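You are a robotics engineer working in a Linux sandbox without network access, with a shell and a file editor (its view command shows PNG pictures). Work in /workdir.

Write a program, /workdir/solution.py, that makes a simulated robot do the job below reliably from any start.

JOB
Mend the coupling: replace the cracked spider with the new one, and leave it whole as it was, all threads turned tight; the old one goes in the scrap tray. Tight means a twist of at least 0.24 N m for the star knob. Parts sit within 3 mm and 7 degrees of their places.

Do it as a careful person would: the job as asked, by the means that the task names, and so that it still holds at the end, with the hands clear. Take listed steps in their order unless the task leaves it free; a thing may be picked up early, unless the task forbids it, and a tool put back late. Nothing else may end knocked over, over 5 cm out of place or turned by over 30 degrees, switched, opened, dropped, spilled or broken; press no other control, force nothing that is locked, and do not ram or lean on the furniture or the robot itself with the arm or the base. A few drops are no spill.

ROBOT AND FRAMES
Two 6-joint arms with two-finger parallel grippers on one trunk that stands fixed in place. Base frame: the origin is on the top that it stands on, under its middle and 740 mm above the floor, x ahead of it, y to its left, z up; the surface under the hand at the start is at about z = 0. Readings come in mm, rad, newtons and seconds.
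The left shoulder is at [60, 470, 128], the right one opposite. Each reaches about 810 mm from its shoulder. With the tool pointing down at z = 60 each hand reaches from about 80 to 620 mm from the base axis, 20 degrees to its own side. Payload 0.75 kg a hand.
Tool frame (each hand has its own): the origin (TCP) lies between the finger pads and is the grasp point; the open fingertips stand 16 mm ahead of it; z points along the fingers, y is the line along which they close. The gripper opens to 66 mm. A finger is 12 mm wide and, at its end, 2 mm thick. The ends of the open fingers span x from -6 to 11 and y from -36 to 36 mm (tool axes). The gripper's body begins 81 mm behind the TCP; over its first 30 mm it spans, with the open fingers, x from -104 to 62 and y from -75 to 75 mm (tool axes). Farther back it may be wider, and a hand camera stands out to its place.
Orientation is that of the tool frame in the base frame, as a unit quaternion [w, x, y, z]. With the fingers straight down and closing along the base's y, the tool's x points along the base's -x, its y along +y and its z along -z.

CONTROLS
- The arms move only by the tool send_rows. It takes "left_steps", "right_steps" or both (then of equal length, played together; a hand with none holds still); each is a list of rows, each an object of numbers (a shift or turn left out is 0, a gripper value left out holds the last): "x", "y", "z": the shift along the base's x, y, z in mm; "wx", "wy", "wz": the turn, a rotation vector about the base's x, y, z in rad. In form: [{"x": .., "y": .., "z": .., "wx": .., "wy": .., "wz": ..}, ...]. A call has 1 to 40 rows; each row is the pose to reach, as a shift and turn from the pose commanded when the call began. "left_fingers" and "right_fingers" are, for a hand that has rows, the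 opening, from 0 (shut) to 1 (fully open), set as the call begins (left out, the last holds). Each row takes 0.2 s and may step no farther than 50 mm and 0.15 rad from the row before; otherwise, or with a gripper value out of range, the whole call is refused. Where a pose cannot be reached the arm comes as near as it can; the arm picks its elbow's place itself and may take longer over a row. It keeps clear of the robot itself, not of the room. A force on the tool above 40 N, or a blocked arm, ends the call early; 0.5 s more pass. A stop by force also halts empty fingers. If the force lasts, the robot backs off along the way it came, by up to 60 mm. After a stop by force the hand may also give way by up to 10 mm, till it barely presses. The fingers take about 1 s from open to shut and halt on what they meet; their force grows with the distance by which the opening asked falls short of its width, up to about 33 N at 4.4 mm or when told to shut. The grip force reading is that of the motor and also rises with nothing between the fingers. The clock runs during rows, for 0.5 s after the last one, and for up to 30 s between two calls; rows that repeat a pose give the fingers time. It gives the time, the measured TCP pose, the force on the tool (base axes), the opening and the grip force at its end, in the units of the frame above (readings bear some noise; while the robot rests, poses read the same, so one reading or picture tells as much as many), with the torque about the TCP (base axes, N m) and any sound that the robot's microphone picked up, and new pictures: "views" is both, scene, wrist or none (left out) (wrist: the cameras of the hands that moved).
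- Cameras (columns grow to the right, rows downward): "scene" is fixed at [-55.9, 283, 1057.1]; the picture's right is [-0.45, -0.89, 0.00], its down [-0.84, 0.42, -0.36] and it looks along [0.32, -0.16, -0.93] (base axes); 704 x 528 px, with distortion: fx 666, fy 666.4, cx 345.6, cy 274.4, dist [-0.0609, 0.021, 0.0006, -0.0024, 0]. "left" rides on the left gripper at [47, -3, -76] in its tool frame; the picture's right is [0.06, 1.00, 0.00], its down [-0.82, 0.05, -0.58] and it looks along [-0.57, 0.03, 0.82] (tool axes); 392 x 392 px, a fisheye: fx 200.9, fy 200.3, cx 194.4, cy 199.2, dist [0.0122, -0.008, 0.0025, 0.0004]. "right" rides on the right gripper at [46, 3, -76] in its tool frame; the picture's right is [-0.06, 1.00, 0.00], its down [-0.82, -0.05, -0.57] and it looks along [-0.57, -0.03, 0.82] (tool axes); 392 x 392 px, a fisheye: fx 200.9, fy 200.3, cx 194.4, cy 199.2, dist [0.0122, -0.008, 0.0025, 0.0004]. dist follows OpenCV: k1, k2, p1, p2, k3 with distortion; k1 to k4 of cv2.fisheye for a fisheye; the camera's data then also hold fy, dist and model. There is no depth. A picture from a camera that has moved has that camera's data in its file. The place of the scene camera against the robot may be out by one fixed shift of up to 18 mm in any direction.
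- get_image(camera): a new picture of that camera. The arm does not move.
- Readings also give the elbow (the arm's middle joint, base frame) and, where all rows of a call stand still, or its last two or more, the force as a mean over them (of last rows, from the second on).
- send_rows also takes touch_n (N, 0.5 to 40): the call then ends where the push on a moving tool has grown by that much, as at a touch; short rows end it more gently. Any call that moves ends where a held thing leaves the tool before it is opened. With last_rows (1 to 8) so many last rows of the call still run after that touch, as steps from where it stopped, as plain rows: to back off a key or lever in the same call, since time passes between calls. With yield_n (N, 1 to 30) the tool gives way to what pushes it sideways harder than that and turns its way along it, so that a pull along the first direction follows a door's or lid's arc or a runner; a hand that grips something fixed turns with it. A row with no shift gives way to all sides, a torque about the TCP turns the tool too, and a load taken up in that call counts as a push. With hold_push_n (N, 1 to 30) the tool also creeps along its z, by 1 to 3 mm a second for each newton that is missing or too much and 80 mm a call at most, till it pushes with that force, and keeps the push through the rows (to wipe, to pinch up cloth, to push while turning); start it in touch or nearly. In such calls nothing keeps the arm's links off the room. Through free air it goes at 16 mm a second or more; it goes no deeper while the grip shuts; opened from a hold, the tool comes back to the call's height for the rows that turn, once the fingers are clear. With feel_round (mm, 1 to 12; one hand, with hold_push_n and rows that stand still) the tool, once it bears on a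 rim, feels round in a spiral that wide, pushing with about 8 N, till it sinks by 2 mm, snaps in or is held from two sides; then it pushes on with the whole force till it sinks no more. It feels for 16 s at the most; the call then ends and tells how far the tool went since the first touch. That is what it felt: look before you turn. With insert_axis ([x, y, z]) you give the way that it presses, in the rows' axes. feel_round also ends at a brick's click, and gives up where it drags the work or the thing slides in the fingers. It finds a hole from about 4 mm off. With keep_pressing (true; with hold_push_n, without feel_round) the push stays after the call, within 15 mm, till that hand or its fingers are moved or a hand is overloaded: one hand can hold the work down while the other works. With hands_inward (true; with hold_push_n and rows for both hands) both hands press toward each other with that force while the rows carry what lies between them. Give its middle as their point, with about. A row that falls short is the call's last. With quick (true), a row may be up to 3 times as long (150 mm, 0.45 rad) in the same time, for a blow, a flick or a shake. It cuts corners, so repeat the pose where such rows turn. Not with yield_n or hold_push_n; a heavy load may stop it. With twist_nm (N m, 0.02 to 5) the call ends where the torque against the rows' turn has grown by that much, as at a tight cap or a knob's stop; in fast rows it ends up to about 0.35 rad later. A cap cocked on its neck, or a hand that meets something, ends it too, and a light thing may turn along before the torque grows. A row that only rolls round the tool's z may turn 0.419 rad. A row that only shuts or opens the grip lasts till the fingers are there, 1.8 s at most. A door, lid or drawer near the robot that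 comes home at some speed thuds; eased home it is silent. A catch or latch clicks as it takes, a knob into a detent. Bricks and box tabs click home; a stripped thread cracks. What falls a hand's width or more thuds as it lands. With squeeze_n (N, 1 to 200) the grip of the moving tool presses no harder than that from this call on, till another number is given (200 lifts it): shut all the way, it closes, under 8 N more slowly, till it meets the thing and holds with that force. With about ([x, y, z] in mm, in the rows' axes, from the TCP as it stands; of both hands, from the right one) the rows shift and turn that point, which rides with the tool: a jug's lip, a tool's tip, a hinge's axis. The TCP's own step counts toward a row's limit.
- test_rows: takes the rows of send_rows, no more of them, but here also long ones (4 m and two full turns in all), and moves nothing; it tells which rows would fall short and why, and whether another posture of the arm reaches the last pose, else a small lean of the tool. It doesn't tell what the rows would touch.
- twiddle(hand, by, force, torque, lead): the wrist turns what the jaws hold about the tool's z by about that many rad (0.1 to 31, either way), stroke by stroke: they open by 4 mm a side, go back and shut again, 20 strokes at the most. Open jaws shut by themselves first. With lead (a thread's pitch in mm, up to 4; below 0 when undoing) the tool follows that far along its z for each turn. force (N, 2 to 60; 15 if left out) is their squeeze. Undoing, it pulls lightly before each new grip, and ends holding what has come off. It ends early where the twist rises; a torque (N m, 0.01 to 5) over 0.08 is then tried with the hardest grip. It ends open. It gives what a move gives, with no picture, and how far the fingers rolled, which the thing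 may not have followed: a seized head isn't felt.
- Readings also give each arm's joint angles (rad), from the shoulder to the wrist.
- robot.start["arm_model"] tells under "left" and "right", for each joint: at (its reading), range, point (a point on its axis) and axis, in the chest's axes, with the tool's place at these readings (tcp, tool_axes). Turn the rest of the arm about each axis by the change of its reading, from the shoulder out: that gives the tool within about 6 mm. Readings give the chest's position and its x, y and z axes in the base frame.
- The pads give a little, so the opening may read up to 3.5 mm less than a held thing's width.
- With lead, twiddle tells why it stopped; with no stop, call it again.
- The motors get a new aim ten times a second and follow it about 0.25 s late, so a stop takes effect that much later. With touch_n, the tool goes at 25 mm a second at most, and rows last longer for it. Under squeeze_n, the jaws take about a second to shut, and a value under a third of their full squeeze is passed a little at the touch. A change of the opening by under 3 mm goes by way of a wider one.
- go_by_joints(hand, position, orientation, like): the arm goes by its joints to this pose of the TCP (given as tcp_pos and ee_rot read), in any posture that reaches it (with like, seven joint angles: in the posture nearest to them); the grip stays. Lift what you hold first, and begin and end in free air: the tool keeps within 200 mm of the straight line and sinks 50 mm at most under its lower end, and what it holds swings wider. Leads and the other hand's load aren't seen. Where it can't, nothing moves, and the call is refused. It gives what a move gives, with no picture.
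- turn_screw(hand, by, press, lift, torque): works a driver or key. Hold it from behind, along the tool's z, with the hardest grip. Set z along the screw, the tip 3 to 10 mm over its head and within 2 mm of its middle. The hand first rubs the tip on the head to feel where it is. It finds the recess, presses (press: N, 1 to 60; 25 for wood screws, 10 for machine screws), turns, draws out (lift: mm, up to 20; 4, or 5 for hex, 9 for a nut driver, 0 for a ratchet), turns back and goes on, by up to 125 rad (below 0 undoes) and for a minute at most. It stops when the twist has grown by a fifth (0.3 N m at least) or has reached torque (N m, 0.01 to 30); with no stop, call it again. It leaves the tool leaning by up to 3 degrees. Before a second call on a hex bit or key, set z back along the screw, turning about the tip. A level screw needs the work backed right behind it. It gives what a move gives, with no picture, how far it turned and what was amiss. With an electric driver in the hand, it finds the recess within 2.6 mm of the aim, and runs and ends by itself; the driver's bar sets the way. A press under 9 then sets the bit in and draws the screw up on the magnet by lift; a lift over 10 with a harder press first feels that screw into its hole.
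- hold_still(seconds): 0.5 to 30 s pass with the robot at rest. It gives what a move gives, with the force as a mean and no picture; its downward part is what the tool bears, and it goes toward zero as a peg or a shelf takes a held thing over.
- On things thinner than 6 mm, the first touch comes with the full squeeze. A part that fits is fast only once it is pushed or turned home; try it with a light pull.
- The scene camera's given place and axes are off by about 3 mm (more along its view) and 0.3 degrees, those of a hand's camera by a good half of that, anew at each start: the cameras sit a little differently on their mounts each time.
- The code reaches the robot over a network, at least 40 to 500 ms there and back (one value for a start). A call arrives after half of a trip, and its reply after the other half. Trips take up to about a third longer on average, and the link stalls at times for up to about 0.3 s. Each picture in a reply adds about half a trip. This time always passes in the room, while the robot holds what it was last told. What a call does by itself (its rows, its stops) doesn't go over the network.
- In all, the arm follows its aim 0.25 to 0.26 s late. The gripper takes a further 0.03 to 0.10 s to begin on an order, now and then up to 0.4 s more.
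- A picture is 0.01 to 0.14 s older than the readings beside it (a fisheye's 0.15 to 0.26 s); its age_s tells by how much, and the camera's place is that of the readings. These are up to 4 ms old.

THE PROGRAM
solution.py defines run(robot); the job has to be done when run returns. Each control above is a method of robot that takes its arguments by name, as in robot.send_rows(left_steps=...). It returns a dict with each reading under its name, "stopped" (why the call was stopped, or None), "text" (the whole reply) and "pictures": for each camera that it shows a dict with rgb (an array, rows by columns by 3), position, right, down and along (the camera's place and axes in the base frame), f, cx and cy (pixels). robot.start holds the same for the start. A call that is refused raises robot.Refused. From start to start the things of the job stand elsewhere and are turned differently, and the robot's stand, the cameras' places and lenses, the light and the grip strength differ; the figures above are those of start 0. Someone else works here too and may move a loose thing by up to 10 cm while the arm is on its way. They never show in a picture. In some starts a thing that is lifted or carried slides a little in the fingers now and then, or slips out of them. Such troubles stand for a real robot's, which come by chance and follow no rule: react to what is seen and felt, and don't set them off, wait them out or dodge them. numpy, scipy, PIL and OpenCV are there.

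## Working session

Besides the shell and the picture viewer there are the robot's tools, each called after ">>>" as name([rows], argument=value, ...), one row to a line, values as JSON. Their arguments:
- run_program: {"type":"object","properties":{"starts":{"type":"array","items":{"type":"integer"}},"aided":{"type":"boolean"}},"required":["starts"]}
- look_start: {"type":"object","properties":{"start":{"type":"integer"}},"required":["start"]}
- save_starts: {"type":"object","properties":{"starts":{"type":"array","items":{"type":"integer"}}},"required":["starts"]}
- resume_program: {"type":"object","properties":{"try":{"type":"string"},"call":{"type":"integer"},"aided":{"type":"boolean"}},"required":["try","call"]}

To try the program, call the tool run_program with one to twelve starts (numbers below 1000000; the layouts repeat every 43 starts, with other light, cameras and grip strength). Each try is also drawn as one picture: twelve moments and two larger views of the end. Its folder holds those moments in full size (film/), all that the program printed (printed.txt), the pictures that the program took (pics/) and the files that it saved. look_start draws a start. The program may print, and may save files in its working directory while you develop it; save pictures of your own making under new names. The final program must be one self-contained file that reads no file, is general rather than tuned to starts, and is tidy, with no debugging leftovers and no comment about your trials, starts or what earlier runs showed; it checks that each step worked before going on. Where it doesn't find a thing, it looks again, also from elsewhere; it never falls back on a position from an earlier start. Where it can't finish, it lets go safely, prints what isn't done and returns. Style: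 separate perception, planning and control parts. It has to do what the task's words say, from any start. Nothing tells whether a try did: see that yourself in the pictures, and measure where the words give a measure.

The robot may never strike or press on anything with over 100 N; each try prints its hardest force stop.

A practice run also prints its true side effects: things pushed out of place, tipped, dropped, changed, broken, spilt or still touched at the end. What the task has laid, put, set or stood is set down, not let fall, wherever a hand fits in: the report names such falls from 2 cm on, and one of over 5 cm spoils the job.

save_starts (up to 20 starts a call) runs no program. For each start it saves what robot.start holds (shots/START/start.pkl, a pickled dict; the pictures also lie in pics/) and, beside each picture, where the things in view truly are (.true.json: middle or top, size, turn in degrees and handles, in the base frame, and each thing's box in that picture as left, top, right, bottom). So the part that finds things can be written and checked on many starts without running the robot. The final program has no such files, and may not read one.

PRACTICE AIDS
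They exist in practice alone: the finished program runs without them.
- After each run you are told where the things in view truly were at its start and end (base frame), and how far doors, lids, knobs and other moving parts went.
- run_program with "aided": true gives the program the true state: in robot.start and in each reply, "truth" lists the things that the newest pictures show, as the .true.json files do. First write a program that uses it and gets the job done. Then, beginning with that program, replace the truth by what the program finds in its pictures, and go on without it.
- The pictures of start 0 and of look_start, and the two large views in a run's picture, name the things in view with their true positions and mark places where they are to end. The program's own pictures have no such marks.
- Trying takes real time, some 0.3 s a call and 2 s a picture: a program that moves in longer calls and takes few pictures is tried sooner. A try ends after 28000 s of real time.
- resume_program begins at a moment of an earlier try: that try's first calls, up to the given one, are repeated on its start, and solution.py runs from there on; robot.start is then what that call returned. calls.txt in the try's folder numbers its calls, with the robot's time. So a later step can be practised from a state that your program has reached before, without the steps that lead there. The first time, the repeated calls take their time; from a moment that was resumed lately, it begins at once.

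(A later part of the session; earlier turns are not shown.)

```bash
cd /workdir && ls && wc -l src/*.py
```

```text
__pycache__
ba.py
bak
build.py
crop.py
dev.py
dev0.py
devhook.py
ed.py
exp1.py
exp2.py
exp3.py
exp4.py
exp5.py
exp6.py
exp_common.py
kin0.py
mont.py
old_f_arm.py
pics
poses009.pkl
poses009b.pkl
replay.py
runs
shots
slides.py
solution.py
src
start0
summ.py
t1.py
t10.py
t11.py
t12.py
t13.py
t2.py
t3.py
t4.py
t5.py
t6.py
t7.py
t8.py
t9.py
tr.sh
v
  184 src/a_geometry.py
   74 src/b_parts.py
  214 src/c_edges.py
   62 src/d_hand.py
   61 src/e_find.py
  204 src/f_bench.py
  217 src/g_plan.py
  176 src/h_arm.py
  319 src/i_job.py
  218 src/j_steps.py
 1729 total
```

```bash
cd /workdir && cat src/a_geometry.py src/b_parts.py src/c_edges.py
```

```text
import contextlib
import itertools
from dataclasses import dataclass, field
from functools import partial

import cv2
import numpy as np
from scipy import linalg, ndimage
from scipy.spatial.transform import Rotation

# ======================================================================================
# Geometry. Lengths are in mm and angles in rad; a pose is a 4 x 4 matrix.
# ======================================================================================

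DEG = np.pi / 180
UP = np.array([0.0, 0.0, 1.0])


def pose(position=(0, 0, 0), rotation=None):
    T = np.eye(4)
    T[:3, 3] = position
    if rotation is not None:
        T[:3, :3] = rotation
    return T


def turn(vector):
    return Rotation.from_rotvec(vector).as_matrix()


def turn_vector(rotation):
    return Rotation.from_matrix(rotation).as_rotvec()


def upright(position, yaw=0.0):
    return pose(position, turn(UP * yaw))


def inverse(T):
    return pose(-T[:3, :3].T @ T[:3, 3], T[:3, :3].T)


def apply(T, points):
    return np.asarray(points, float) @ T[:3, :3].T + T[:3, 3]


def shifted(T, shift):
    return pose(T[:3, 3] + shift, T[:3, :3])


def nudged(T, step):
    """T shifted by step[:3] and turned about its own origin by step[3:], in the outer frame's axes."""
    return pose(T[:3, 3] + step[:3], turn(step[3:6]) @ T[:3, :3])


def difference(T, reference):
    """The step that nudges reference into T."""
    return np.r_[T[:3, 3] - reference[:3, 3], turn_vector(T[:3, :3] @ reference[:3, :3].T)]


def yaw_of(T):
    return np.arctan2(T[1, 0] - T[0, 1], T[0, 0] + T[1, 1])


def tilt_of(T):
    return np.arccos(np.clip(T[2, 2], -1, 1))


def levelled(T, z):
    return upright([T[0, 3], T[1, 3], z], yaw_of(T))


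def wrap(angle, period=2 * np.pi):
    return (angle + period / 2) % period - period / 2


def heading(angle):
    return np.array([np.cos(angle), np.sin(angle)])


def norm(vectors):
    return np.linalg.norm(vectors, axis=-1)


def unit(vectors):
    return vectors / np.maximum(norm(vectors), 1e-9)[..., None]


def circle(radius, centre=(0, 0), count=24):
    return heading(np.arange(count) * 2 * np.pi / count).T * radius + centre


def arc(radius, first, last, count, centre=(0, 0)):
    return heading(np.linspace(first, last, count)).T * radius + centre


def rounded_box(length, width, radius, count=4):
    x, y = length / 2 - radius, width / 2 - radius
    corners = [(x, y), (-x, y), (-x, -y), (x, -y)]
    points = np.vstack([arc(radius, k * np.pi / 2, (k + 1) * np.pi / 2, count, c) for k, c in enumerate(corners)])
    return points[norm(points - np.roll(points, 1, 0)) > 1e-6]


def turned_2d(points, angle):
    return points @ turn(UP * angle)[:2, :2].T


class Prism:
    """An upright solid of one material: an anticlockwise outline, less its holes, from z0 to z1."""

    def __init__(self, material, outline, z0, z1, holes=(), trust=1.0):
        self.material, self.z0, self.z1, self.trust = material, z0, z1, trust
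        loops = [np.asarray(outline, float)] + [np.asarray(hole, float)[::-1] for hole in holes]
        self.outline, self.holes = loops[0], holes
        self.start = np.vstack(loops)
        self.run = np.vstack([np.roll(loop, -1, 0) - loop for loop in loops])
        self.normal = unit(self.run[:, ::-1] * [1, -1])
        before = unit(np.vstack([loop - np.roll(loop, 1, 0) for loop in loops]))
        self.normal_before = before[:, ::-1] * [1, -1]
        self.centre = np.r_[(loops[0].min(0) + loops[0].max(0)) / 2, (z0 + z1) / 2]
        self.radius = np.hypot(norm(loops[0] - self.centre[:2]).max(), (z1 - z0) / 2)

    def hit(self, eye, rays):
        """Distance along each unit ray to this solid, inf where it misses."""
        distance = np.full(len(rays), np.inf)
        offset = self.centre - eye
        near = np.flatnonzero(offset @ offset - (rays @ offset) ** 2 < self.radius ** 2)
        if len(near) == 0:
            return distance
        d, rel = rays[near], self.start - eye[:2]
        with np.errstate(divide="ignore", invalid="ignore"):
            cross = np.outer(d[:, 0], self.run[:, 1]) - np.outer(d[:, 1], self.run[:, 0])
            t = (rel[:, 0] * self.run[:, 1] - rel[:, 1] * self.run[:, 0]) / cross
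            along = (np.outer(d[:, 1], rel[:, 0]) - np.outer(d[:, 0], rel[:, 1])) / cross
            crossing = (along >= 0) & (along < 1) & (t > 0)
            z = eye[2] + t * d[:, 2:]
            best = np.where(crossing & (z >= self.z0) & (z <= self.z1), t, np.inf).min(1)
            if not self.z0 <= eye[2] <= self.z1:
                cap = (np.clip(eye[2], self.z0, self.z1) - eye[2]) / d[:, 2]
                inside = (crossing & (t > cap[:, None])).sum(1) % 2 == 1
                best = np.where(inside & (cap > 0), np.minimum(best, cap), best)
        distance[near] = best
        return distance

    def contour(self, eye, spacing):
        """Points and tangents along the edges at which the solid ends, as seen from eye."""
        rel = eye[:2] - self.start
        facing = (rel * self.normal).sum(1) > 0
        lengths = norm(self.run)
        ends = np.cumsum(lengths)
        marks = np.arange(spacing / 2, ends[-1], spacing)
        side = np.searchsorted(ends, marks)
        xy = self.start[side] + self.run[side] * (1 - (ends[side] - marks) / lengths[side])[:, None]
        tangent = np.c_[unit(self.run[side]), np.zeros(len(side))]
        points, tangents = [], []
        for z, cap_seen in ((self.z1, eye[2] > self.z1), (self.z0, eye[2] < self.z0)):
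            keep = facing[side] != cap_seen
            points.append(np.c_[xy[keep], np.full(keep.sum(), z)])
            tangents.append(tangent[keep])
        heights = np.arange(self.z0 + spacing / 2, self.z1, spacing)
        for corner in self.start[facing != ((rel * self.normal_before).sum(1) > 0)]:
            points.append(np.c_[np.tile(corner, (len(heights), 1)), heights])
            tangents.append(np.tile(UP, (len(heights), 1)))
        return np.vstack(points), np.vstack(tangents)

    def moved(self, T):
        """This solid at an upright pose."""
        outline, *holes = (turned_2d(loop, yaw_of(T)) + T[:2, 3] for loop in (self.outline, *self.holes))
        return Prism(self.material, outline, self.z0 + T[2, 3], self.z1 + T[2, 3], holes, self.trust)

    def corners(self):
        return np.vstack([np.c_[self.outline, np.full(len(self.outline), z)] for z in (self.z0, self.z1)])


FINGERS_DOWN = np.diag([-1.0, 1.0, -1.0])


def tool_pose(position, yaw, lean=0.0):
    """Fingers down, the camera looking toward `yaw`; `lean` swings the tips that way about the closing line."""
    return pose(position, turn(UP * yaw) @ turn([0, -lean, 0]) @ FINGERS_DOWN)


def tool_yaw(T):
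    return np.arctan2(-T[0, 1], T[1, 1])


# ======================================================================================
# The parts. Each has its origin on its axis, at its foot; the fixture's x runs along the bridge.
# ======================================================================================

MAT, BLUE, ORANGE, STEEL, FACE, BLACK, HOLE, RED, BROWN, BRASS, MIRROR = range(11)
COLOURS = [(105, 128, 98), (85, 110, 140), (235, 140, 50), (150, 148, 140), (205, 203, 195), (50, 48, 48), (12, 11, 11),
           (215, 50, 45), (170, 120, 65), (130, 105, 35), (80, 92, 75)]


def star_outline(lobe_at=13.4, lobe_radius=4.65, core=13.9):
    angles = np.arange(72) * 5 * DEG
    off = wrap(angles, 60 * DEG)
    chord = lobe_radius ** 2 - (lobe_at * np.sin(off)) ** 2
    radii = np.maximum(core, np.where(chord > 0, lobe_at * np.cos(off) + np.sqrt(np.abs(chord)), 0))
    return heading(angles).T * radii[:, None]


def spider_outline():
    leg = np.array([(10.2, -5.9), (11.5, -2.1), (27.5, -5.2), (28, 0), (27.5, 5.2), (11.5, 2.1)])
    return np.vstack([turned_2d(leg, (30 + 60 * k) * DEG) for k in range(6)])


def face(material, outline, z, holes=(), trust=1.0):
    return Prism(material, outline, z - 0.02, z + 0.02, holes, trust)


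POST_X, STUD_TOP, PITCH = 75.0, 151.0, 1.25
POSTS = [np.array([x, 0.0]) for x in (-POST_X, POST_X)]
FIXTURE = ([Prism(BLUE, rounded_box(210.3, 119.6, 1.5, 2), 0.8, 7), Prism(BLUE, rounded_box(88, 74, 6), 7, 55, trust=0),
            Prism(STEEL, circle(25.8, count=36), 55, 75), Prism(STEEL, circle(25), 75, 89, trust=0)]
           + [Prism(FACE, circle(6.4, (x, y), 12), 7, 12.5) for x in (-90.8, 90.8) for y in (-45.4, 45.4)]
           + [solid for at in POSTS for solid in (
               Prism(STEEL, circle(9.1, at), 7, 124.9, trust=0), face(FACE, circle(9.1, at), 125),
               Prism(STEEL, circle(3.95, at, 16), 125, STUD_TOP - 0.1, trust=0.5), face(FACE, circle(3.45, at, 16), STUD_TOP))])


@dataclass(eq=False)
class Kind:
    """A sort of loose part, and how the hand holds it."""
    solids: list
    colour: int
    symmetry: float       # the least turn that leaves it the same
    seat_height: float    # of its foot in the fixture
    entry: float          # how far above its seat it first meets the fixture
    grip_height: float    # of the TCP over its foot
    grip_width: float
    grip_yaws: np.ndarray
    play: float = 0.0     # the turn that its seat leaves it
    thread: float = 0.0   # how far above its seat its thread takes

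    @property
    def height(self):
        return max(solid.z1 for solid in self.solids)

    @property
    def radius(self):
        return max(norm(solid.outline).max() for solid in self.solids)


KNOB = Kind([Prism(BLACK, star_outline(), 9.1, 21), Prism(BLACK, circle(7), 0, 9.1), face(HOLE, circle(4.7, count=16), 21.05)],
            BLACK, 60 * DEG, 137, 14, 24, 30.7, np.arange(6) * 60 * DEG, thread=7.5)
BRIDGE = Kind([Prism(ORANGE, rounded_box(186.1, 36.2, 18.09, 9), 0, 12, [circle(8.5)] + [circle(4.8, at, 16) for at in POSTS]),
               face(BRASS, circle(12.6), 12.05, [circle(8.5)], trust=0)],
              ORANGE, 180 * DEG, 125, 26, 19, 35.5, np.arange(2) * 180 * DEG, 0.6 * DEG)
HUB = Kind([Prism(MIRROR, circle(26, count=36), 0, 32.6, trust=0), face(STEEL, circle(26, count=36), 32.75),
            Prism(STEEL, circle(7.3), 32.75, 70), face(STEEL, circle(6.7), 74)],
           STEEL, 120 * DEG, 77, 14, 37, 50.9, np.arange(12) * 30 * DEG, 2 * DEG)
OLD_SPIDER, NEW_SPIDER = (Kind([Prism(colour, spider_outline(), 1, 15)], colour, 60 * DEG, 75, 14, 20, 54.5, np.arange(6) * 60 * DEG, 2 * DEG)
                          for colour in (BROWN, RED))
TRAY_FLOOR = Prism(STEEL, rounded_box(124, 94, 7), 0, 4)
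TRAY = Kind([Prism(STEEL, rounded_box(130, 100, 10), 0, 30, [TRAY_FLOOR.outline]), TRAY_FLOOR],
            STEEL, 180 * DEG, 0, 0, 0, 0, np.zeros(0))


# ======================================================================================
# Perception, part 1: cameras, and fitting the outline of a model to a picture.
# ======================================================================================

class View:
    """One picture with its lens. All that it measures is in the frame in which `pose` is given."""

    def __init__(self, picture):
        self.rgb = np.asarray(picture["rgb"], np.float32)
        axes = np.c_[picture["right"], picture["down"], picture["along"]]
        self.pose = pose(picture["position"], Rotation.from_matrix(axes).as_matrix())
        self.focal = np.array([picture["f"], picture.get("fy", picture["f"])])
        self.middle = np.array([picture["cx"], picture["cy"]])
        self.fisheye = picture.get("model") == "fisheye"
        self.dist = np.array(picture.get("dist", np.zeros(5)), float)
        self.open = np.ones(self.rgb.shape[:2], bool)
        self.open[:3] = self.open[-3:] = self.open[:, :3] = self.open[:, -3:] = False
        if self.fisheye:
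            rows, columns = np.indices(self.open.shape)
            self.open &= np.hypot(columns - self.middle[0], rows - self.middle[1]) < 1.03 * self.focal[0]

    @property
    def eye(self):
        return self.pose[:3, 3]

    def project(self, points):
        p = apply(inverse(self.pose), np.atleast_2d(points))
        k = self.dist
        if self.fisheye:
            r = np.maximum(norm(p[:, :2]), 1e-9)
            a = np.minimum(np.arctan2(r, p[:, 2]), 1.5)
            xy = p[:, :2] * (a * np.polyval([k[3], k[2], k[1], k[0], 1], a * a) / r)[:, None]
        else:
            xy = np.clip(p[:, :2] / np.maximum(p[:, 2:], 1e-3), -2, 2)
            r2, (x, y) = (xy ** 2).sum(1), xy.T
            xy = xy * np.polyval([k[4], k[1], k[0], 1], r2)[:, None] + np.c_[
                2 * k[2] * x * y + k[3] * (r2 + 2 * x * x), k[2] * (r2 + 2 * y * y) + 2 * k[3] * x * y]
        return xy * self.focal + self.middle

    def rays(self, pixels):
        flat = ((np.atleast_2d(pixels) - self.middle) / self.focal).astype(float)
        if self.fisheye:
            r = np.maximum(norm(flat), 1e-9)
            a = np.minimum(r, 1.5)
            for _ in range(3):
                a = np.minimum(r / np.polyval([*self.dist[3::-1], 1], a * a), 1.5)
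            d = np.c_[flat * (np.sin(a) / r)[:, None], np.cos(a)]
        else:
            d = unit(np.c_[cv2.undistortPoints(flat[:, None], np.eye(3), self.dist)[:, 0], np.ones(len(flat))])
        return d @ self.pose[:3, :3].T

    def on_level(self, pixels, z):
        d = self.rays(pixels)
        return self.eye + d * ((z - self.eye[2]) / np.minimum(d[:, 2], -1e-3))[:, None]

    def picks(self, mask, pixels):
        column, row = np.clip(np.rint(pixels), 0, np.array(mask.shape[::-1]) - 1).astype(int).T
        return mask[row, column]

    def sees(self, pixels):
        return self.picks(self.open, pixels)

    def colours(self, pixels):
        grid = np.asarray(pixels, np.float32)
        flat = grid.reshape(-1, 2)
        padded = np.resize(flat, (-(-max(len(flat), 1) // 256) * 256, 2)).reshape(-1, 256, 2)
        found = cv2.remap(self.rgb, padded, None, cv2.INTER_LINEAR, borderMode=cv2.BORDER_REPLICATE)
        return found.reshape(-1, 3)[:len(flat)].reshape(grid.shape[:-1] + (3,))

    def hide(self, points, margin=2):
        """Take the convex hull of these points out of what the picture is trusted to show."""
        hull = cv2.convexHull(np.rint(self.project(points)).astype(np.int32))
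        covered = cv2.fillConvexPoly(np.zeros(self.open.shape, np.uint8), hull, 1)
        self.open &= cv2.dilate(covered, np.ones((2 * margin + 1,) * 2, np.uint8)) == 0


def tones(rgb):
    """Redness, blueness and lightness as logarithms: differences of these do not depend on the light."""
    r, g, b = np.moveaxis(np.log(np.asarray(rgb, np.float32) + 10), -1, 0)
    return np.stack([r - g, b - g, (r + g + b) / 3], -1)


@dataclass(eq=False)
class Body:
    solids: list
    pose: np.ndarray = field(default_factory=lambda: np.eye(4))

    def corners(self):
        return apply(self.pose, np.vstack([solid.corners() for solid in self.solids]))


def cast(eye, rays, bodies):
    """Distance to, and material of, the first body on each ray. Behind them all lies the mat."""
    distance, material = np.full(len(rays), np.inf), np.full(len(rays), MAT)
    for body in bodies:
        local_eye, local_rays = apply(inverse(body.pose), eye), rays @ body.pose[:3, :3]
        for solid in body.solids:
            t = solid.hit(local_eye, local_rays)
            material[t < distance] = solid.material
            distance = np.minimum(distance, t)
    return distance, material


@dataclass
class Outline:
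    """The visible edges of a body: points and tangents in its frame, and the colour step across each."""
    points: np.ndarray
    tangents: np.ndarray
    steps: np.ndarray
    trust: np.ndarray

    def in_picture(self, view, body_pose):
        pixels = view.project(apply(body_pose, self.points))
        along = unit(view.project(apply(body_pose, self.points + 0.1 * self.tangents)) - pixels)
        return pixels, along[:, ::-1] * [1, -1]


def outline_of(view, body, others=(), spacing=3.0):
    """Edges of the body that the view shows against another material, `spacing` pixels apart."""
    eye = apply(inverse(body.pose), view.eye)
    pieces = [solid.contour(eye, max(0.8, spacing * norm(solid.centre - eye) / view.focal[0])) for solid in body.solids]
    points, tangents = (np.vstack(column) for column in zip(*pieces))
    trust = np.concatenate([np.full(len(p), solid.trust) for solid, (p, _) in zip(body.solids, pieces)])
    pixels, across = Outline(points, tangents, None, None).in_picture(view, body.pose)
    keep = np.flatnonzero(view.sees(pixels + 2 * across) & view.sees(pixels - 2 * across) & (trust > 0))
    reach = apply(body.pose, points[keep]) - view.eye
    rays = np.vstack([unit(reach)] + [view.rays(pixels[keep] + k * across[keep]) for k in (-1.2, 1.2)])
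    distance, material = (a.reshape(3, -1) for a in cast(view.eye, rays, [body, *others]))
    good = (distance[0] > norm(reach) - 1.0) & (material[1] != material[2])
    steps = TONES[material[2]] - TONES[material[1]]
    steps[:, 2] *= np.select([(material[1:] == m).any(0) for m in (BLACK, MIRROR, STEEL)], [0.9, 0.6, 0.08], 0.3)
    keep = keep[good]
    return Outline(points[keep], tangents[keep], unit(steps[good]), trust[keep])


def find_edges(view, pixels, across, steps, reach):
    """Search across each model edge for its colour step. Returns the offsets in pixels and their weights."""
    offsets = np.arange(-reach - 2.5, reach + 2.6, 0.5)
    line = pixels[:, None] + across[:, None] * offsets[:, None]
    beside = across[:, None, ::-1] * [0.8, -0.8]
    rgb = (view.colours(line) + view.colours(line + beside) + view.colours(line - beside)) / 3
    level = (tones(rgb) * steps[:, None]).sum(-1)
    score = (level[:, 8:] + level[:, 6:-2] - level[:, 2:-6] - level[:, :-8]) / 2
    peak = (score[:, 1:-1] >= score[:, :-2]) & (score[:, 1:-1] > score[:, 2:])
    liking = np.where(peak, score[:, 1:-1], 0) * np.exp(-0.5 * (offsets[5:-5] / reach) ** 2)
    rows, best = np.arange(len(pixels)), liking.argmax(1)
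    strength = np.where(liking[rows, best] > 0, score[rows, best + 1], 0)
    window = rgb[rows[:, None], best[:, None] + np.arange(11)]
    jump = window[:, 9] - window[:, 1]
    slope = np.maximum((np.diff(window, axis=1) * jump[:, None]).sum(-1), 0) ** 2 + 1e-9
    offset = offsets[5:-5][best] + slope @ (np.arange(10) - 4.5) / slope.sum(1) / 2
    weight = np.clip((strength - 0.03) / 0.12, 0, 1) * view.sees(pixels + across * offset[:, None])
    return offset, weight


def best_shift(view, outline, body_pose, reach):
    """The shift of the whole outline in the picture, up to `reach` pixels, that meets most of its edges."""
    pixels, across = outline.in_picture(view, body_pose)
    grid = np.arange(-reach, reach + 0.1, 1.5)
    shifts = np.stack(np.meshgrid(grid, grid), -1).reshape(-1, 2)
    pick = slice(None, None, 1 + len(pixels) // 250)
    spots, step = pixels[pick, None] + shifts, 2.5 * across[pick, None]
    change = ((tones(view.colours(spots + step)) - tones(view.colours(spots - step))) * outline.steps[pick, None]).sum(-1)
    return shifts[np.clip(change, -0.05, 0.3).sum(0).argmax()]


@dataclass
class Fit:
    pose: np.ndarray
    count: int = 0
    support: float = 0.0
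    information: np.ndarray = field(default_factory=lambda: np.zeros((6, 6)))


def pixel_jacobian(view, points, pivot):
    """How the points' pixels move with a shift, and a turn about the pivot, of their body: n x 2 x 6."""
    base = view.project(points)
    by_shift = np.stack([(view.project(points + 0.01 * axis) - base) / 0.01 for axis in np.eye(3)], -1)
    return np.concatenate([by_shift, np.cross((points - pivot)[:, None], by_shift)], -1)


def fit_body(view, body, spread, others=(), reaches=(6, 4, 3, 2, 2), search=0, pivot=None):
    """Move the body onto the picture's edges. `spread` (six sigmas or a covariance) says how far it may be
    nudged about the pivot, which is its own origin unless given."""
    prior = np.linalg.inv(np.diag(np.square(spread)) if np.ndim(spread) == 1 else spread)
    start = anchor = pose(body.pose[:3, 3] if pivot is None else pivot)
    T, result = body.pose, Fit(body.pose)
    for stage, reach in enumerate(((0,) if search else ()) + tuple(reaches)):
        if stage < 2 or stage % 2 == 1:
            outline = outline_of(view, Body(body.solids, T), others)
        if len(outline.points) < 8:
            return Fit(T)
        pixels, across = outline.in_picture(view, T)
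        if reach == 0:
            offset, weight = across @ best_shift(view, outline, T, search), np.ones(len(pixels))
        else:
            offset, weight = find_edges(view, pixels, across, outline.steps, reach)
        J = np.einsum("ni,nij->nj", across, pixel_jacobian(view, apply(T, outline.points), anchor[:3, 3]))
        step, pull = np.zeros(6), prior @ difference(anchor, start)
        for scale in np.geomspace(max(reach, 2) * 0.7, max(reach * 0.2, 0.5), 5) if reach else (50,):
            w = weight * outline.trust / (1 + ((offset - J @ step) / scale) ** 2) ** 2
            w = w / max(0.8, scale) ** 2 if reach else w / len(w)
            information = (J.T * w) @ J
            step = np.linalg.solve(information + prior, (J.T * w) @ offset - pull)
        anchor = nudged(anchor, step)
        T = anchor @ inverse(start) @ body.pose
        met = (weight > 0.3) & (np.abs(offset - J @ step) < 1.0)
        result = Fit(T, int(met.sum()), float(met.mean()), information)
    return result


TONES = tones(COLOURS)
```

```bash
cd /workdir && cat src/d_hand.py src/e_find.py src/f_bench.py
```

```text
# ======================================================================================
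# Perception, part 2: the hand in its own camera's picture.
# ======================================================================================

# One finger in the tool frame, y counted from half the opening: two silhouette lines and two blocks that hold it.
FINGER_LINES = [np.array([(5.5, -0.1, 16.4), (-1.8, 0.05, 15.6)]),
                np.array([(-2.5, 0.2, 13.3), (-7.6, 1.7, -0.7), (-13.0, 3.1, -15.8), (-18.5, 4.7, -30.4)]),
                np.array([(8.9, 3.7, 12.7), (10.7, 6.9, 4.4), (12.8, 12.2, -6.9), (14.4, 16.2, -15.3)])]
FINGER_BLOCKS = [np.array([(7.3, 0, 16.3), (-2.4, 0, 16.3), (7.5, 2, 16), (18, 23, -31), (20, 4.5, -31),
                           (-18.5, 4.6, -30), (-28, 7, -52), (-28, 30, -52), (23, 29, -50)]),
                 np.array(list(itertools.product((-30, 0, 16, 30.5), (5, 15, 26), (-50, -60, -72))))]


def finger_points(points, sign, width):
    return (points + [0, width / 2, 0]) * [1, sign, 1]


def hide_hand(view, tool, width):
    for sign, block in itertools.product((-1, 1), FINGER_BLOCKS):
        view.hide(apply(tool, finger_points(block, sign, width)))
    view.open[int(view.middle[1] + 0.7 * view.focal[1]):] = False


def finger_edges(view, sign, width):
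    """Points along one finger's silhouette, their pixels, and the direction into the finger at each."""
    points, tangents, inward = [], [], []
    for corners, side in zip(FINGER_LINES, (1, 1, -1)):
        corners = finger_points(corners, sign, width)
        run = np.diff(corners, axis=0)
        points.append((corners[:-1, None] + run[:, None] * np.linspace(0.06, 0.94, 8)[:, None]).reshape(-1, 3))
        tangents.append(np.repeat(unit(run), 8, 0))
        inward += [side * sign] * 8 * len(run)
    pixels, across = Outline(np.vstack(points), np.vstack(tangents), None, None).in_picture(view, np.eye(4))
    return np.vstack(points), pixels, across * np.array(inward)[:, None]


def true_mount(shots, mount):
    """The camera's pose in the tool frame, corrected by pictures (view, opening) of the fingers against the mat."""
    into_finger = unit(np.array([0.6, 0.8, -0.3]))

    def measure(shift):
        for (view, width), sign in itertools.product(shots, (-1, 1)):
            view.pose = shifted(mount, shift)
            points, pixels, across = finger_edges(view, sign, width)
            yield view, pixels, across, -np.einsum("ni,nij->nj", across, pixel_jacobian(view, points, np.zeros(3))[..., :3])

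    shifts = np.array(list(itertools.product(np.arange(-5, 5.1, 0.5), np.arange(-5, 5.1, 0.5), np.arange(-5, 5.1, 2.5))))
    score, offsets = -0.01 * norm(shifts) ** 2, np.arange(-25, 25.1, 0.5)
    for view, pixels, across, J in measure(np.zeros(3)):
        level = tones(view.colours(pixels[:, None] + across[:, None] * offsets[:, None])) @ into_finger
        change = np.clip(np.roll(level, -3, 1) - np.roll(level, 3, 1), -0.1, 0.25)
        score += np.take_along_axis(change, np.clip(np.rint(2 * J @ shifts.T).astype(int) + 50, 4, 96), 1).sum(0)
    shift = shifts[score.argmax()]
    for _ in range(3):
        found = [(J, *find_edges(view, pixels, across, np.tile(into_finger, (len(J), 1)), 2))
                 for view, pixels, across, J in measure(shift)]
        J, offset, weight = (np.concatenate(column) for column in zip(*found))
        weight = weight / (1 + offset ** 2) ** 2
        shift = shift + np.linalg.solve((J.T * weight) @ J + 0.3 * np.eye(3), (J.T * weight) @ offset - 0.3 * shift)
    return shifted(mount, shift)


# ======================================================================================
# Perception, part 3: finding things on the bench by their colour and shape.
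# ======================================================================================

BENCH_LOW, BENCH_HIGH = np.array([-120.0, -560.0]), np.array([640.0, 560.0])


def bench_grid(cell):
    """The middles of the bench's cells, as an array of x by y by 2."""
    return np.stack(np.meshgrid(*(np.arange(a, b, cell) for a, b in zip(BENCH_LOW, BENCH_HIGH)), indexing="ij"), -1)


def colour_mask(view, material):
    """The pixels that may show this material, with the light's cast judged from the mat."""
    red, blue, light = np.moveaxis(tones(cv2.GaussianBlur(view.rgb, (0, 0), 0.7)), -1, 0)
    greenish = view.open & (red + blue < -0.24) & (np.abs(red - blue) < 0.45) & (light > 3.3)
    usual = [np.median(tone[greenish]) if greenish.sum() > 500 else known for tone, known in zip((red, blue, light), TONES[MAT])]
    warmth = red - blue - (usual[0] - usual[1]) + (TONES[MAT, 0] - TONES[MAT, 1])
    green = -(red + blue) / 2
    mat = (green > -0.27 * (usual[0] + usual[1])) & (np.abs(warmth - 0.06) < 0.25)
    if material == MAT:
        return mat
    if material == RED:
        return (warmth > 0.45) & (green < -0.15)
    if material in (ORANGE, BROWN):
        return (warmth > (0.6 if material == ORANGE else 0.4)) & (green > -0.15)
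    grey = ~mat & (warmth > -0.2) & (warmth < 0.35)
    return grey & (light < usual[2] - 0.25) if material == BLACK else grey & (light > usual[2] - 0.5)


def footprint(kind, yaw, cell, margin=0.0):
    """The part seen from above, as a square of cells."""
    half = int((kind.radius + 14) / cell)
    picture = np.zeros((2 * half + 1,) * 2, np.uint8)
    for solid in kind.solids:
        cv2.fillPoly(picture, [np.rint(turned_2d(solid.outline, yaw)[:, ::-1] / cell + half).astype(np.int32)], 1)
    return ndimage.distance_transform_edt(picture == 0) * cell <= margin


def likely_places(view, kind, foot=0.0, count=3):
    """Upright poses at which the picture has the part's colour inside its outline and not around it."""
    cell = 3.0
    grid = bench_grid(cell)
    points = np.c_[grid.reshape(-1, 2), np.full(grid[..., 0].size, foot + 0.75 * kind.solids[0].z1)]
    pixels = view.project(points)
    seen = (view.sees(pixels) & (unit(points - view.eye)[:, 2] < -0.3)).reshape(grid.shape[:2])
    coloured = np.where(seen, view.picks(colour_mask(view, kind.colour), pixels).reshape(seen.shape), 0.3).astype(np.float32)
    yaws = np.arange(0, kind.symmetry - 1e-6, 10 * DEG) if kind is not HUB else [0.0]
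    scores = []
    for yaw in yaws:
        inside, ring = footprint(kind, yaw, cell), footprint(kind, yaw, cell, 13) & ~footprint(kind, yaw, cell, 4)
        scores.append(cv2.filter2D(coloured, -1, (inside / inside.sum() - ring / ring.sum()).astype(np.float32)))
    score, best_yaw = np.max(scores, 0), np.argmax(scores, 0)
    places = []
    while len(places) < count and score.max() > 0.3:
        at = np.unravel_index(score.argmax(), score.shape)
        places.append((float(score[at]), upright([*grid[at], foot], yaws[best_yaw[at]])))
        score[norm(grid - grid[at]) < kind.radius] = 0
    return places


# ======================================================================================
# Perception, part 4: what is known of the bench, and where the hands truly are.
# ======================================================================================

SEATED, LOOSE, HELD, LOST = "seated", "loose", "held", "lost"
CELL, LEVEL, CEILING = 4.0, 10.0, 300.0


class Part(Body):
    def __init__(self, name, kind, at=(0, 0)):
        super().__init__(kind.solids)
        self.name, self.kind, self.at, self.state = name, kind, at, LOST

    @property
    def position(self):
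        return self.pose[:3, 3]

    def seen_at(self, T):
        """Take up a measured pose, as the one of its like turns that is nearest to the last."""
        extra = yaw_of(T) - yaw_of(self.pose)
        self.pose = T @ upright((0, 0, 0), wrap(extra, self.kind.symmetry) - extra)


class Calibration:
    """Learns, from sights of the fixture, how far one arm's tool truly is from where it is read."""

    SPREAD = np.r_[[1.3 * DEG] * 6, [0.5 * DEG] * 12, 6, 6, 2, 1, 1, 1]
    LOCAL = np.array([0.6, 0.6, 0.8, 0.12 * DEG, 0.12 * DEG, 0.12 * DEG])
    NOISE = np.array([0.1, 0.1, 0.2, 0.05 * DEG, 0.05 * DEG, 0.05 * DEG])
    NEAR = np.array([0.2, 0.25, 0.3, 0.3, 0.4, 0.7, 12.0])   # in each joint's angle, and in sights gone by

    def __init__(self, kinematics):
        self.kinematics, self.sights = kinematics, 0
        self.places, self.features = np.zeros((0, 7)), np.zeros((0, len(self.SPREAD)))
        self.errors, self.noises, self.gain = np.zeros(0), [], np.zeros((0, 0))

    def _features(self, joints):
        T, J = self.kinematics.forward(joints)
        shifts = np.vstack([np.c_[np.eye(3), T[:3, :3]], np.zeros((3, 6))])
        return np.c_[J, J * np.sin(joints), J * np.cos(joints), shifts] * self.SPREAD

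    def _link(self, places, features):
        apart = (places[:, None] - self.places) / self.NEAR
        nearness = np.exp(-0.5 * np.sum(apart[..., :6] ** 2, -1) - np.abs(apart[..., 6]))
        return features @ self.features.T + np.kron(nearness, np.diag(self.LOCAL ** 2))

    def add(self, joints, error, information):
        self.sights += 1
        noise = 4 * np.linalg.inv(information + np.diag(1 / np.square([30, 30, 30, 0.3, 0.3, 0.3])))
        self.noises = self.noises[-49:] + [noise + np.diag(self.NOISE ** 2)]
        self.places = np.vstack([self.places[-49:], np.r_[joints, self.sights]])
        self.features = np.vstack([self.features[-49 * 6:], self._features(joints)])
        self.errors = np.r_[self.errors[-49 * 6:], error]
        self.gain = np.linalg.inv(self._link(self.places, self.features) + linalg.block_diag(*self.noises))

    def predict(self, joints):
        """The tool's expected error, as a nudge, and the covariance of that."""
        features = self._features(joints)
        link = self._link(np.r_[joints, self.sights][None], features)
        weights = link @ self.gain
        return weights @ self.errors, features @ features.T + np.diag(self.LOCAL ** 2) - weights @ link.T

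    def frame_effect(self, pivot):
        """What the errors gain where the fixture is thought to be shifted along x or y, or turned about the pivot."""
        tools = [self.kinematics.forward(place[:6])[0][:3, 3] for place in self.places]
        return np.vstack([np.zeros((0, 3))] + [np.c_[np.eye(6)[:, :2], np.r_[np.cross(UP, tool - pivot), UP]] for tool in tools])


def best_frame(fixture_pose, calibrations):
    """The fixture's pose that leaves the arms the likeliest errors. The calibrations are changed to suit."""
    effects = [calibration.frame_effect(fixture_pose[:3, 3]) for calibration in calibrations]
    information = np.diag([1e-3, 1e-3, 100]) + sum(H.T @ own.gain @ H for H, own in zip(effects, calibrations))
    x, y, yaw = change = -np.linalg.solve(information, sum(H.T @ own.gain @ own.errors for H, own in zip(effects, calibrations)))
    for H, own in zip(effects, calibrations):
        own.errors = own.errors + H @ change
    return nudged(fixture_pose, np.array([x, y, 0, 0, 0, yaw]))


class Ground:
    """For each cell of the bench, a height above which pictures have shown it to be empty."""

    def __init__(self):
        self.grid = bench_grid(CELL)
        self.height = np.full(self.grid.shape[:2], CEILING)

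    def carve(self, view):
        mat = cv2.erode(colour_mask(view, MAT).astype(np.uint8), np.ones((3, 3), np.uint8)).astype(bool) & view.open
        for z in (0.0, 20.0, 40.0, 70.0, 110.0, 160.0):
            cells = np.nonzero(self.height > z)
            points = np.c_[self.grid[cells], np.full(len(cells[0]), z)]
            empty = view.picks(mat, view.project(points)) & (unit(points - view.eye)[:, 2] < -0.45)
            self.height[cells] = np.where(empty, z, self.height[cells])

    def block(self, points, height=50.0):
        for point in points:
            near = norm(self.grid - point[:2]) < 15
            self.height[near] = np.maximum(self.height[near], height)


def assembly():
    """The solids of the whole coupling as it stands mended."""
    places = [(BRIDGE, (0, 0)), (HUB, (0, 0))] + [(KNOB, at) for at in POSTS]
    return FIXTURE + [solid.moved(upright([*at, kind.seat_height])) for kind, at in places for solid in kind.solids]


def sight_fixture(views):
    """The fixture's pose, from all the views that show its bridge, or None."""
    found = []
    for view in views:
        for _, place in likely_places(view, BRIDGE, BRIDGE.seat_height, count=2):
            fit = fit_body(view, Body(assembly(), levelled(place, 0)), [25, 25, 12, 0.04, 0.04, 0.15],
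                           reaches=(10, 8, 6, 4, 3, 2, 2), search=12)
            TRACE('fixture', fit.count, fit.support, fit.pose[:3, 3], yaw_of(fit.pose) / DEG)
            if fit.count > 100 and fit.support > 0.5:
                found.append(fit.pose)
    if not found:
        return None
    yaw = np.angle(sum(np.exp(2j * yaw_of(T)) for T in found)) / 2
    return upright([*np.median([T[:2, 3] for T in found], 0), 0], yaw % np.pi - np.pi)


class Bench:
    """The fixture, the parts and the free ground. The fixture's pose, once sighted, defines the frame."""

    def __init__(self):
        self.fixture, self.ground, self.whole = Body(FIXTURE), Ground(), True
        self.knobs = [Part(f"{side} star knob", KNOB, at) for side, at in zip(("left", "right"), POSTS)]
        self.bridge, self.hub = Part("bridge", BRIDGE), Part("upper hub", HUB)
        self.old_spider, self.new_spider = Part("cracked spider", OLD_SPIDER), Part("new spider", NEW_SPIDER)
        self.tray = Part("scrap tray", TRAY)
        self.parts = [*self.knobs, self.bridge, self.hub, self.old_spider, self.new_spider, self.tray]

    def set_frame(self, fixture_pose):
        self.fixture.pose = fixture_pose
        for part in (*self.knobs, self.bridge, self.hub, self.old_spider):
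            part.pose, part.state = self.seat(part), SEATED

    def seat(self, part):
        return self.fixture.pose @ pose([*part.at, part.kind.seat_height])

    def bodies(self, but=()):
        known = [self.fixture] + [part for part in self.parts if part.state != LOST]
        return [body for body in known if body not in but]

    def register(self, view, pivot, covariance):
        """Fit the fixture in a view whose pose is uncertain. Returns the move that puts the view right, and
        the fit, or None where too little of the fixture shows."""
        solids = assembly() if self.whole else FIXTURE
        others = [part for part in self.parts if part.state != LOST and not (self.whole and part.state == SEATED)]
        unsure = np.sqrt(np.trace(covariance[:3, :3]) + 200 ** 2 * np.trace(covariance[3:, 3:]))
        options = dict(search=min(3 * unsure, 24), reaches=(8, 6, 4, 3, 2, 2)) if unsure > 3.5 else dict(reaches=(4, 3, 2, 2))
        fit = fit_body(view, Body(solids, self.fixture.pose), 4 * covariance, others, pivot=pivot, **options)
        TRACE('register', fit.count, fit.support, unsure, difference(self.fixture.pose @ inverse(fit.pose) @ pose(pivot), pose(pivot)) / [1, 1, 1, DEG, DEG, DEG])
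        if fit.count < 60 or fit.support < 0.45:
            return None
        return self.fixture.pose @ inverse(fit.pose), fit

    def match(self, view, part, guess, spread, search=0, support=0.5):
        if part.kind is HUB:   # it looks the same however it is turned
            guess, spread = guess @ upright((0, 0, 0), yaw_of(part.pose) - yaw_of(guess)), [*spread[:5], 1e-4]
        reaches = (6, 4, 3, 2, 2) if search else (4, 3, 2, 2)
        fit = fit_body(view, Body(part.solids, guess), spread, self.bodies([part]), reaches, search)
        TRACE('match', part.name, fit.count, fit.support, fit.pose[:3, 3], yaw_of(fit.pose) / DEG, tilt_of(fit.pose) / DEG)
        return fit if fit.count >= 20 and fit.support >= support else None

    def track(self, view, part):
        """Measure a part that should be about where it was last seen."""
        fit = self.match(view, part, part.pose, [6, 6, 2, DEG, DEG, 10 * DEG], search=8, support=0.38)
        if fit:
            part.seen_at(fit.pose)
        return fit is not None

    def search(self, views, part):
        """Look for a part anywhere on the bench, and in its seat if it was lost there."""
        seat = self.seat(part)
        if part.kind is not TRAY and norm(part.position[:2] - seat[:2, 3]) < 30:
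            for view, rise in itertools.product(views, (0, 0.5 * part.kind.entry, part.kind.entry)):
                fit = self.match(view, part, shifted(seat, UP * rise), [2, 2, 5, 0.1, 0.1, 0.2], search=6, support=0.6)
                if fit:
                    part.pose, part.state = fit.pose, SEATED
                    return True
        taken = [other for other in self.parts if other is not part and other.state in (SEATED, LOOSE) and other.kind is part.kind]
        best = None
        for view in views:
            for score, place in likely_places(view, part.kind):
                if score > 0.45 and all(norm(place[:2, 3] - other.position[:2]) > 25 for other in taken):
                    fit = self.match(view, part, place, [8, 8, 3, DEG, DEG, 15 * DEG], search=6)
                    if fit and (best is None or score * fit.support * fit.count ** 0.3 > best[0]):
                        best = score * fit.support * fit.count ** 0.3, fit.pose
        if best:
            part.seen_at(best[1])
            part.state = LOOSE
        return best is not None

    def unexpected(self, view, kind, T):
        """Points under a part of this kind, at the pose T, at which the view shows something other than the bare mat."""
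        cells = np.argwhere(footprint(kind, yaw_of(T), CELL, 8))
        points = np.c_[(cells - int((kind.radius + 14) / CELL)) * CELL + T[:2, 3], np.zeros(len(cells))]
        pixels = view.project(points)
        bare = view.sees(pixels) & (cast(view.eye, unit(points - view.eye), self.bodies())[1] == MAT)
        odd = bare & ~view.picks(cv2.dilate(colour_mask(view, MAT).astype(np.uint8), np.ones((7, 7), np.uint8)) > 0, pixels)
        return points[odd] if odd.sum() > 8 else points[:0]
```

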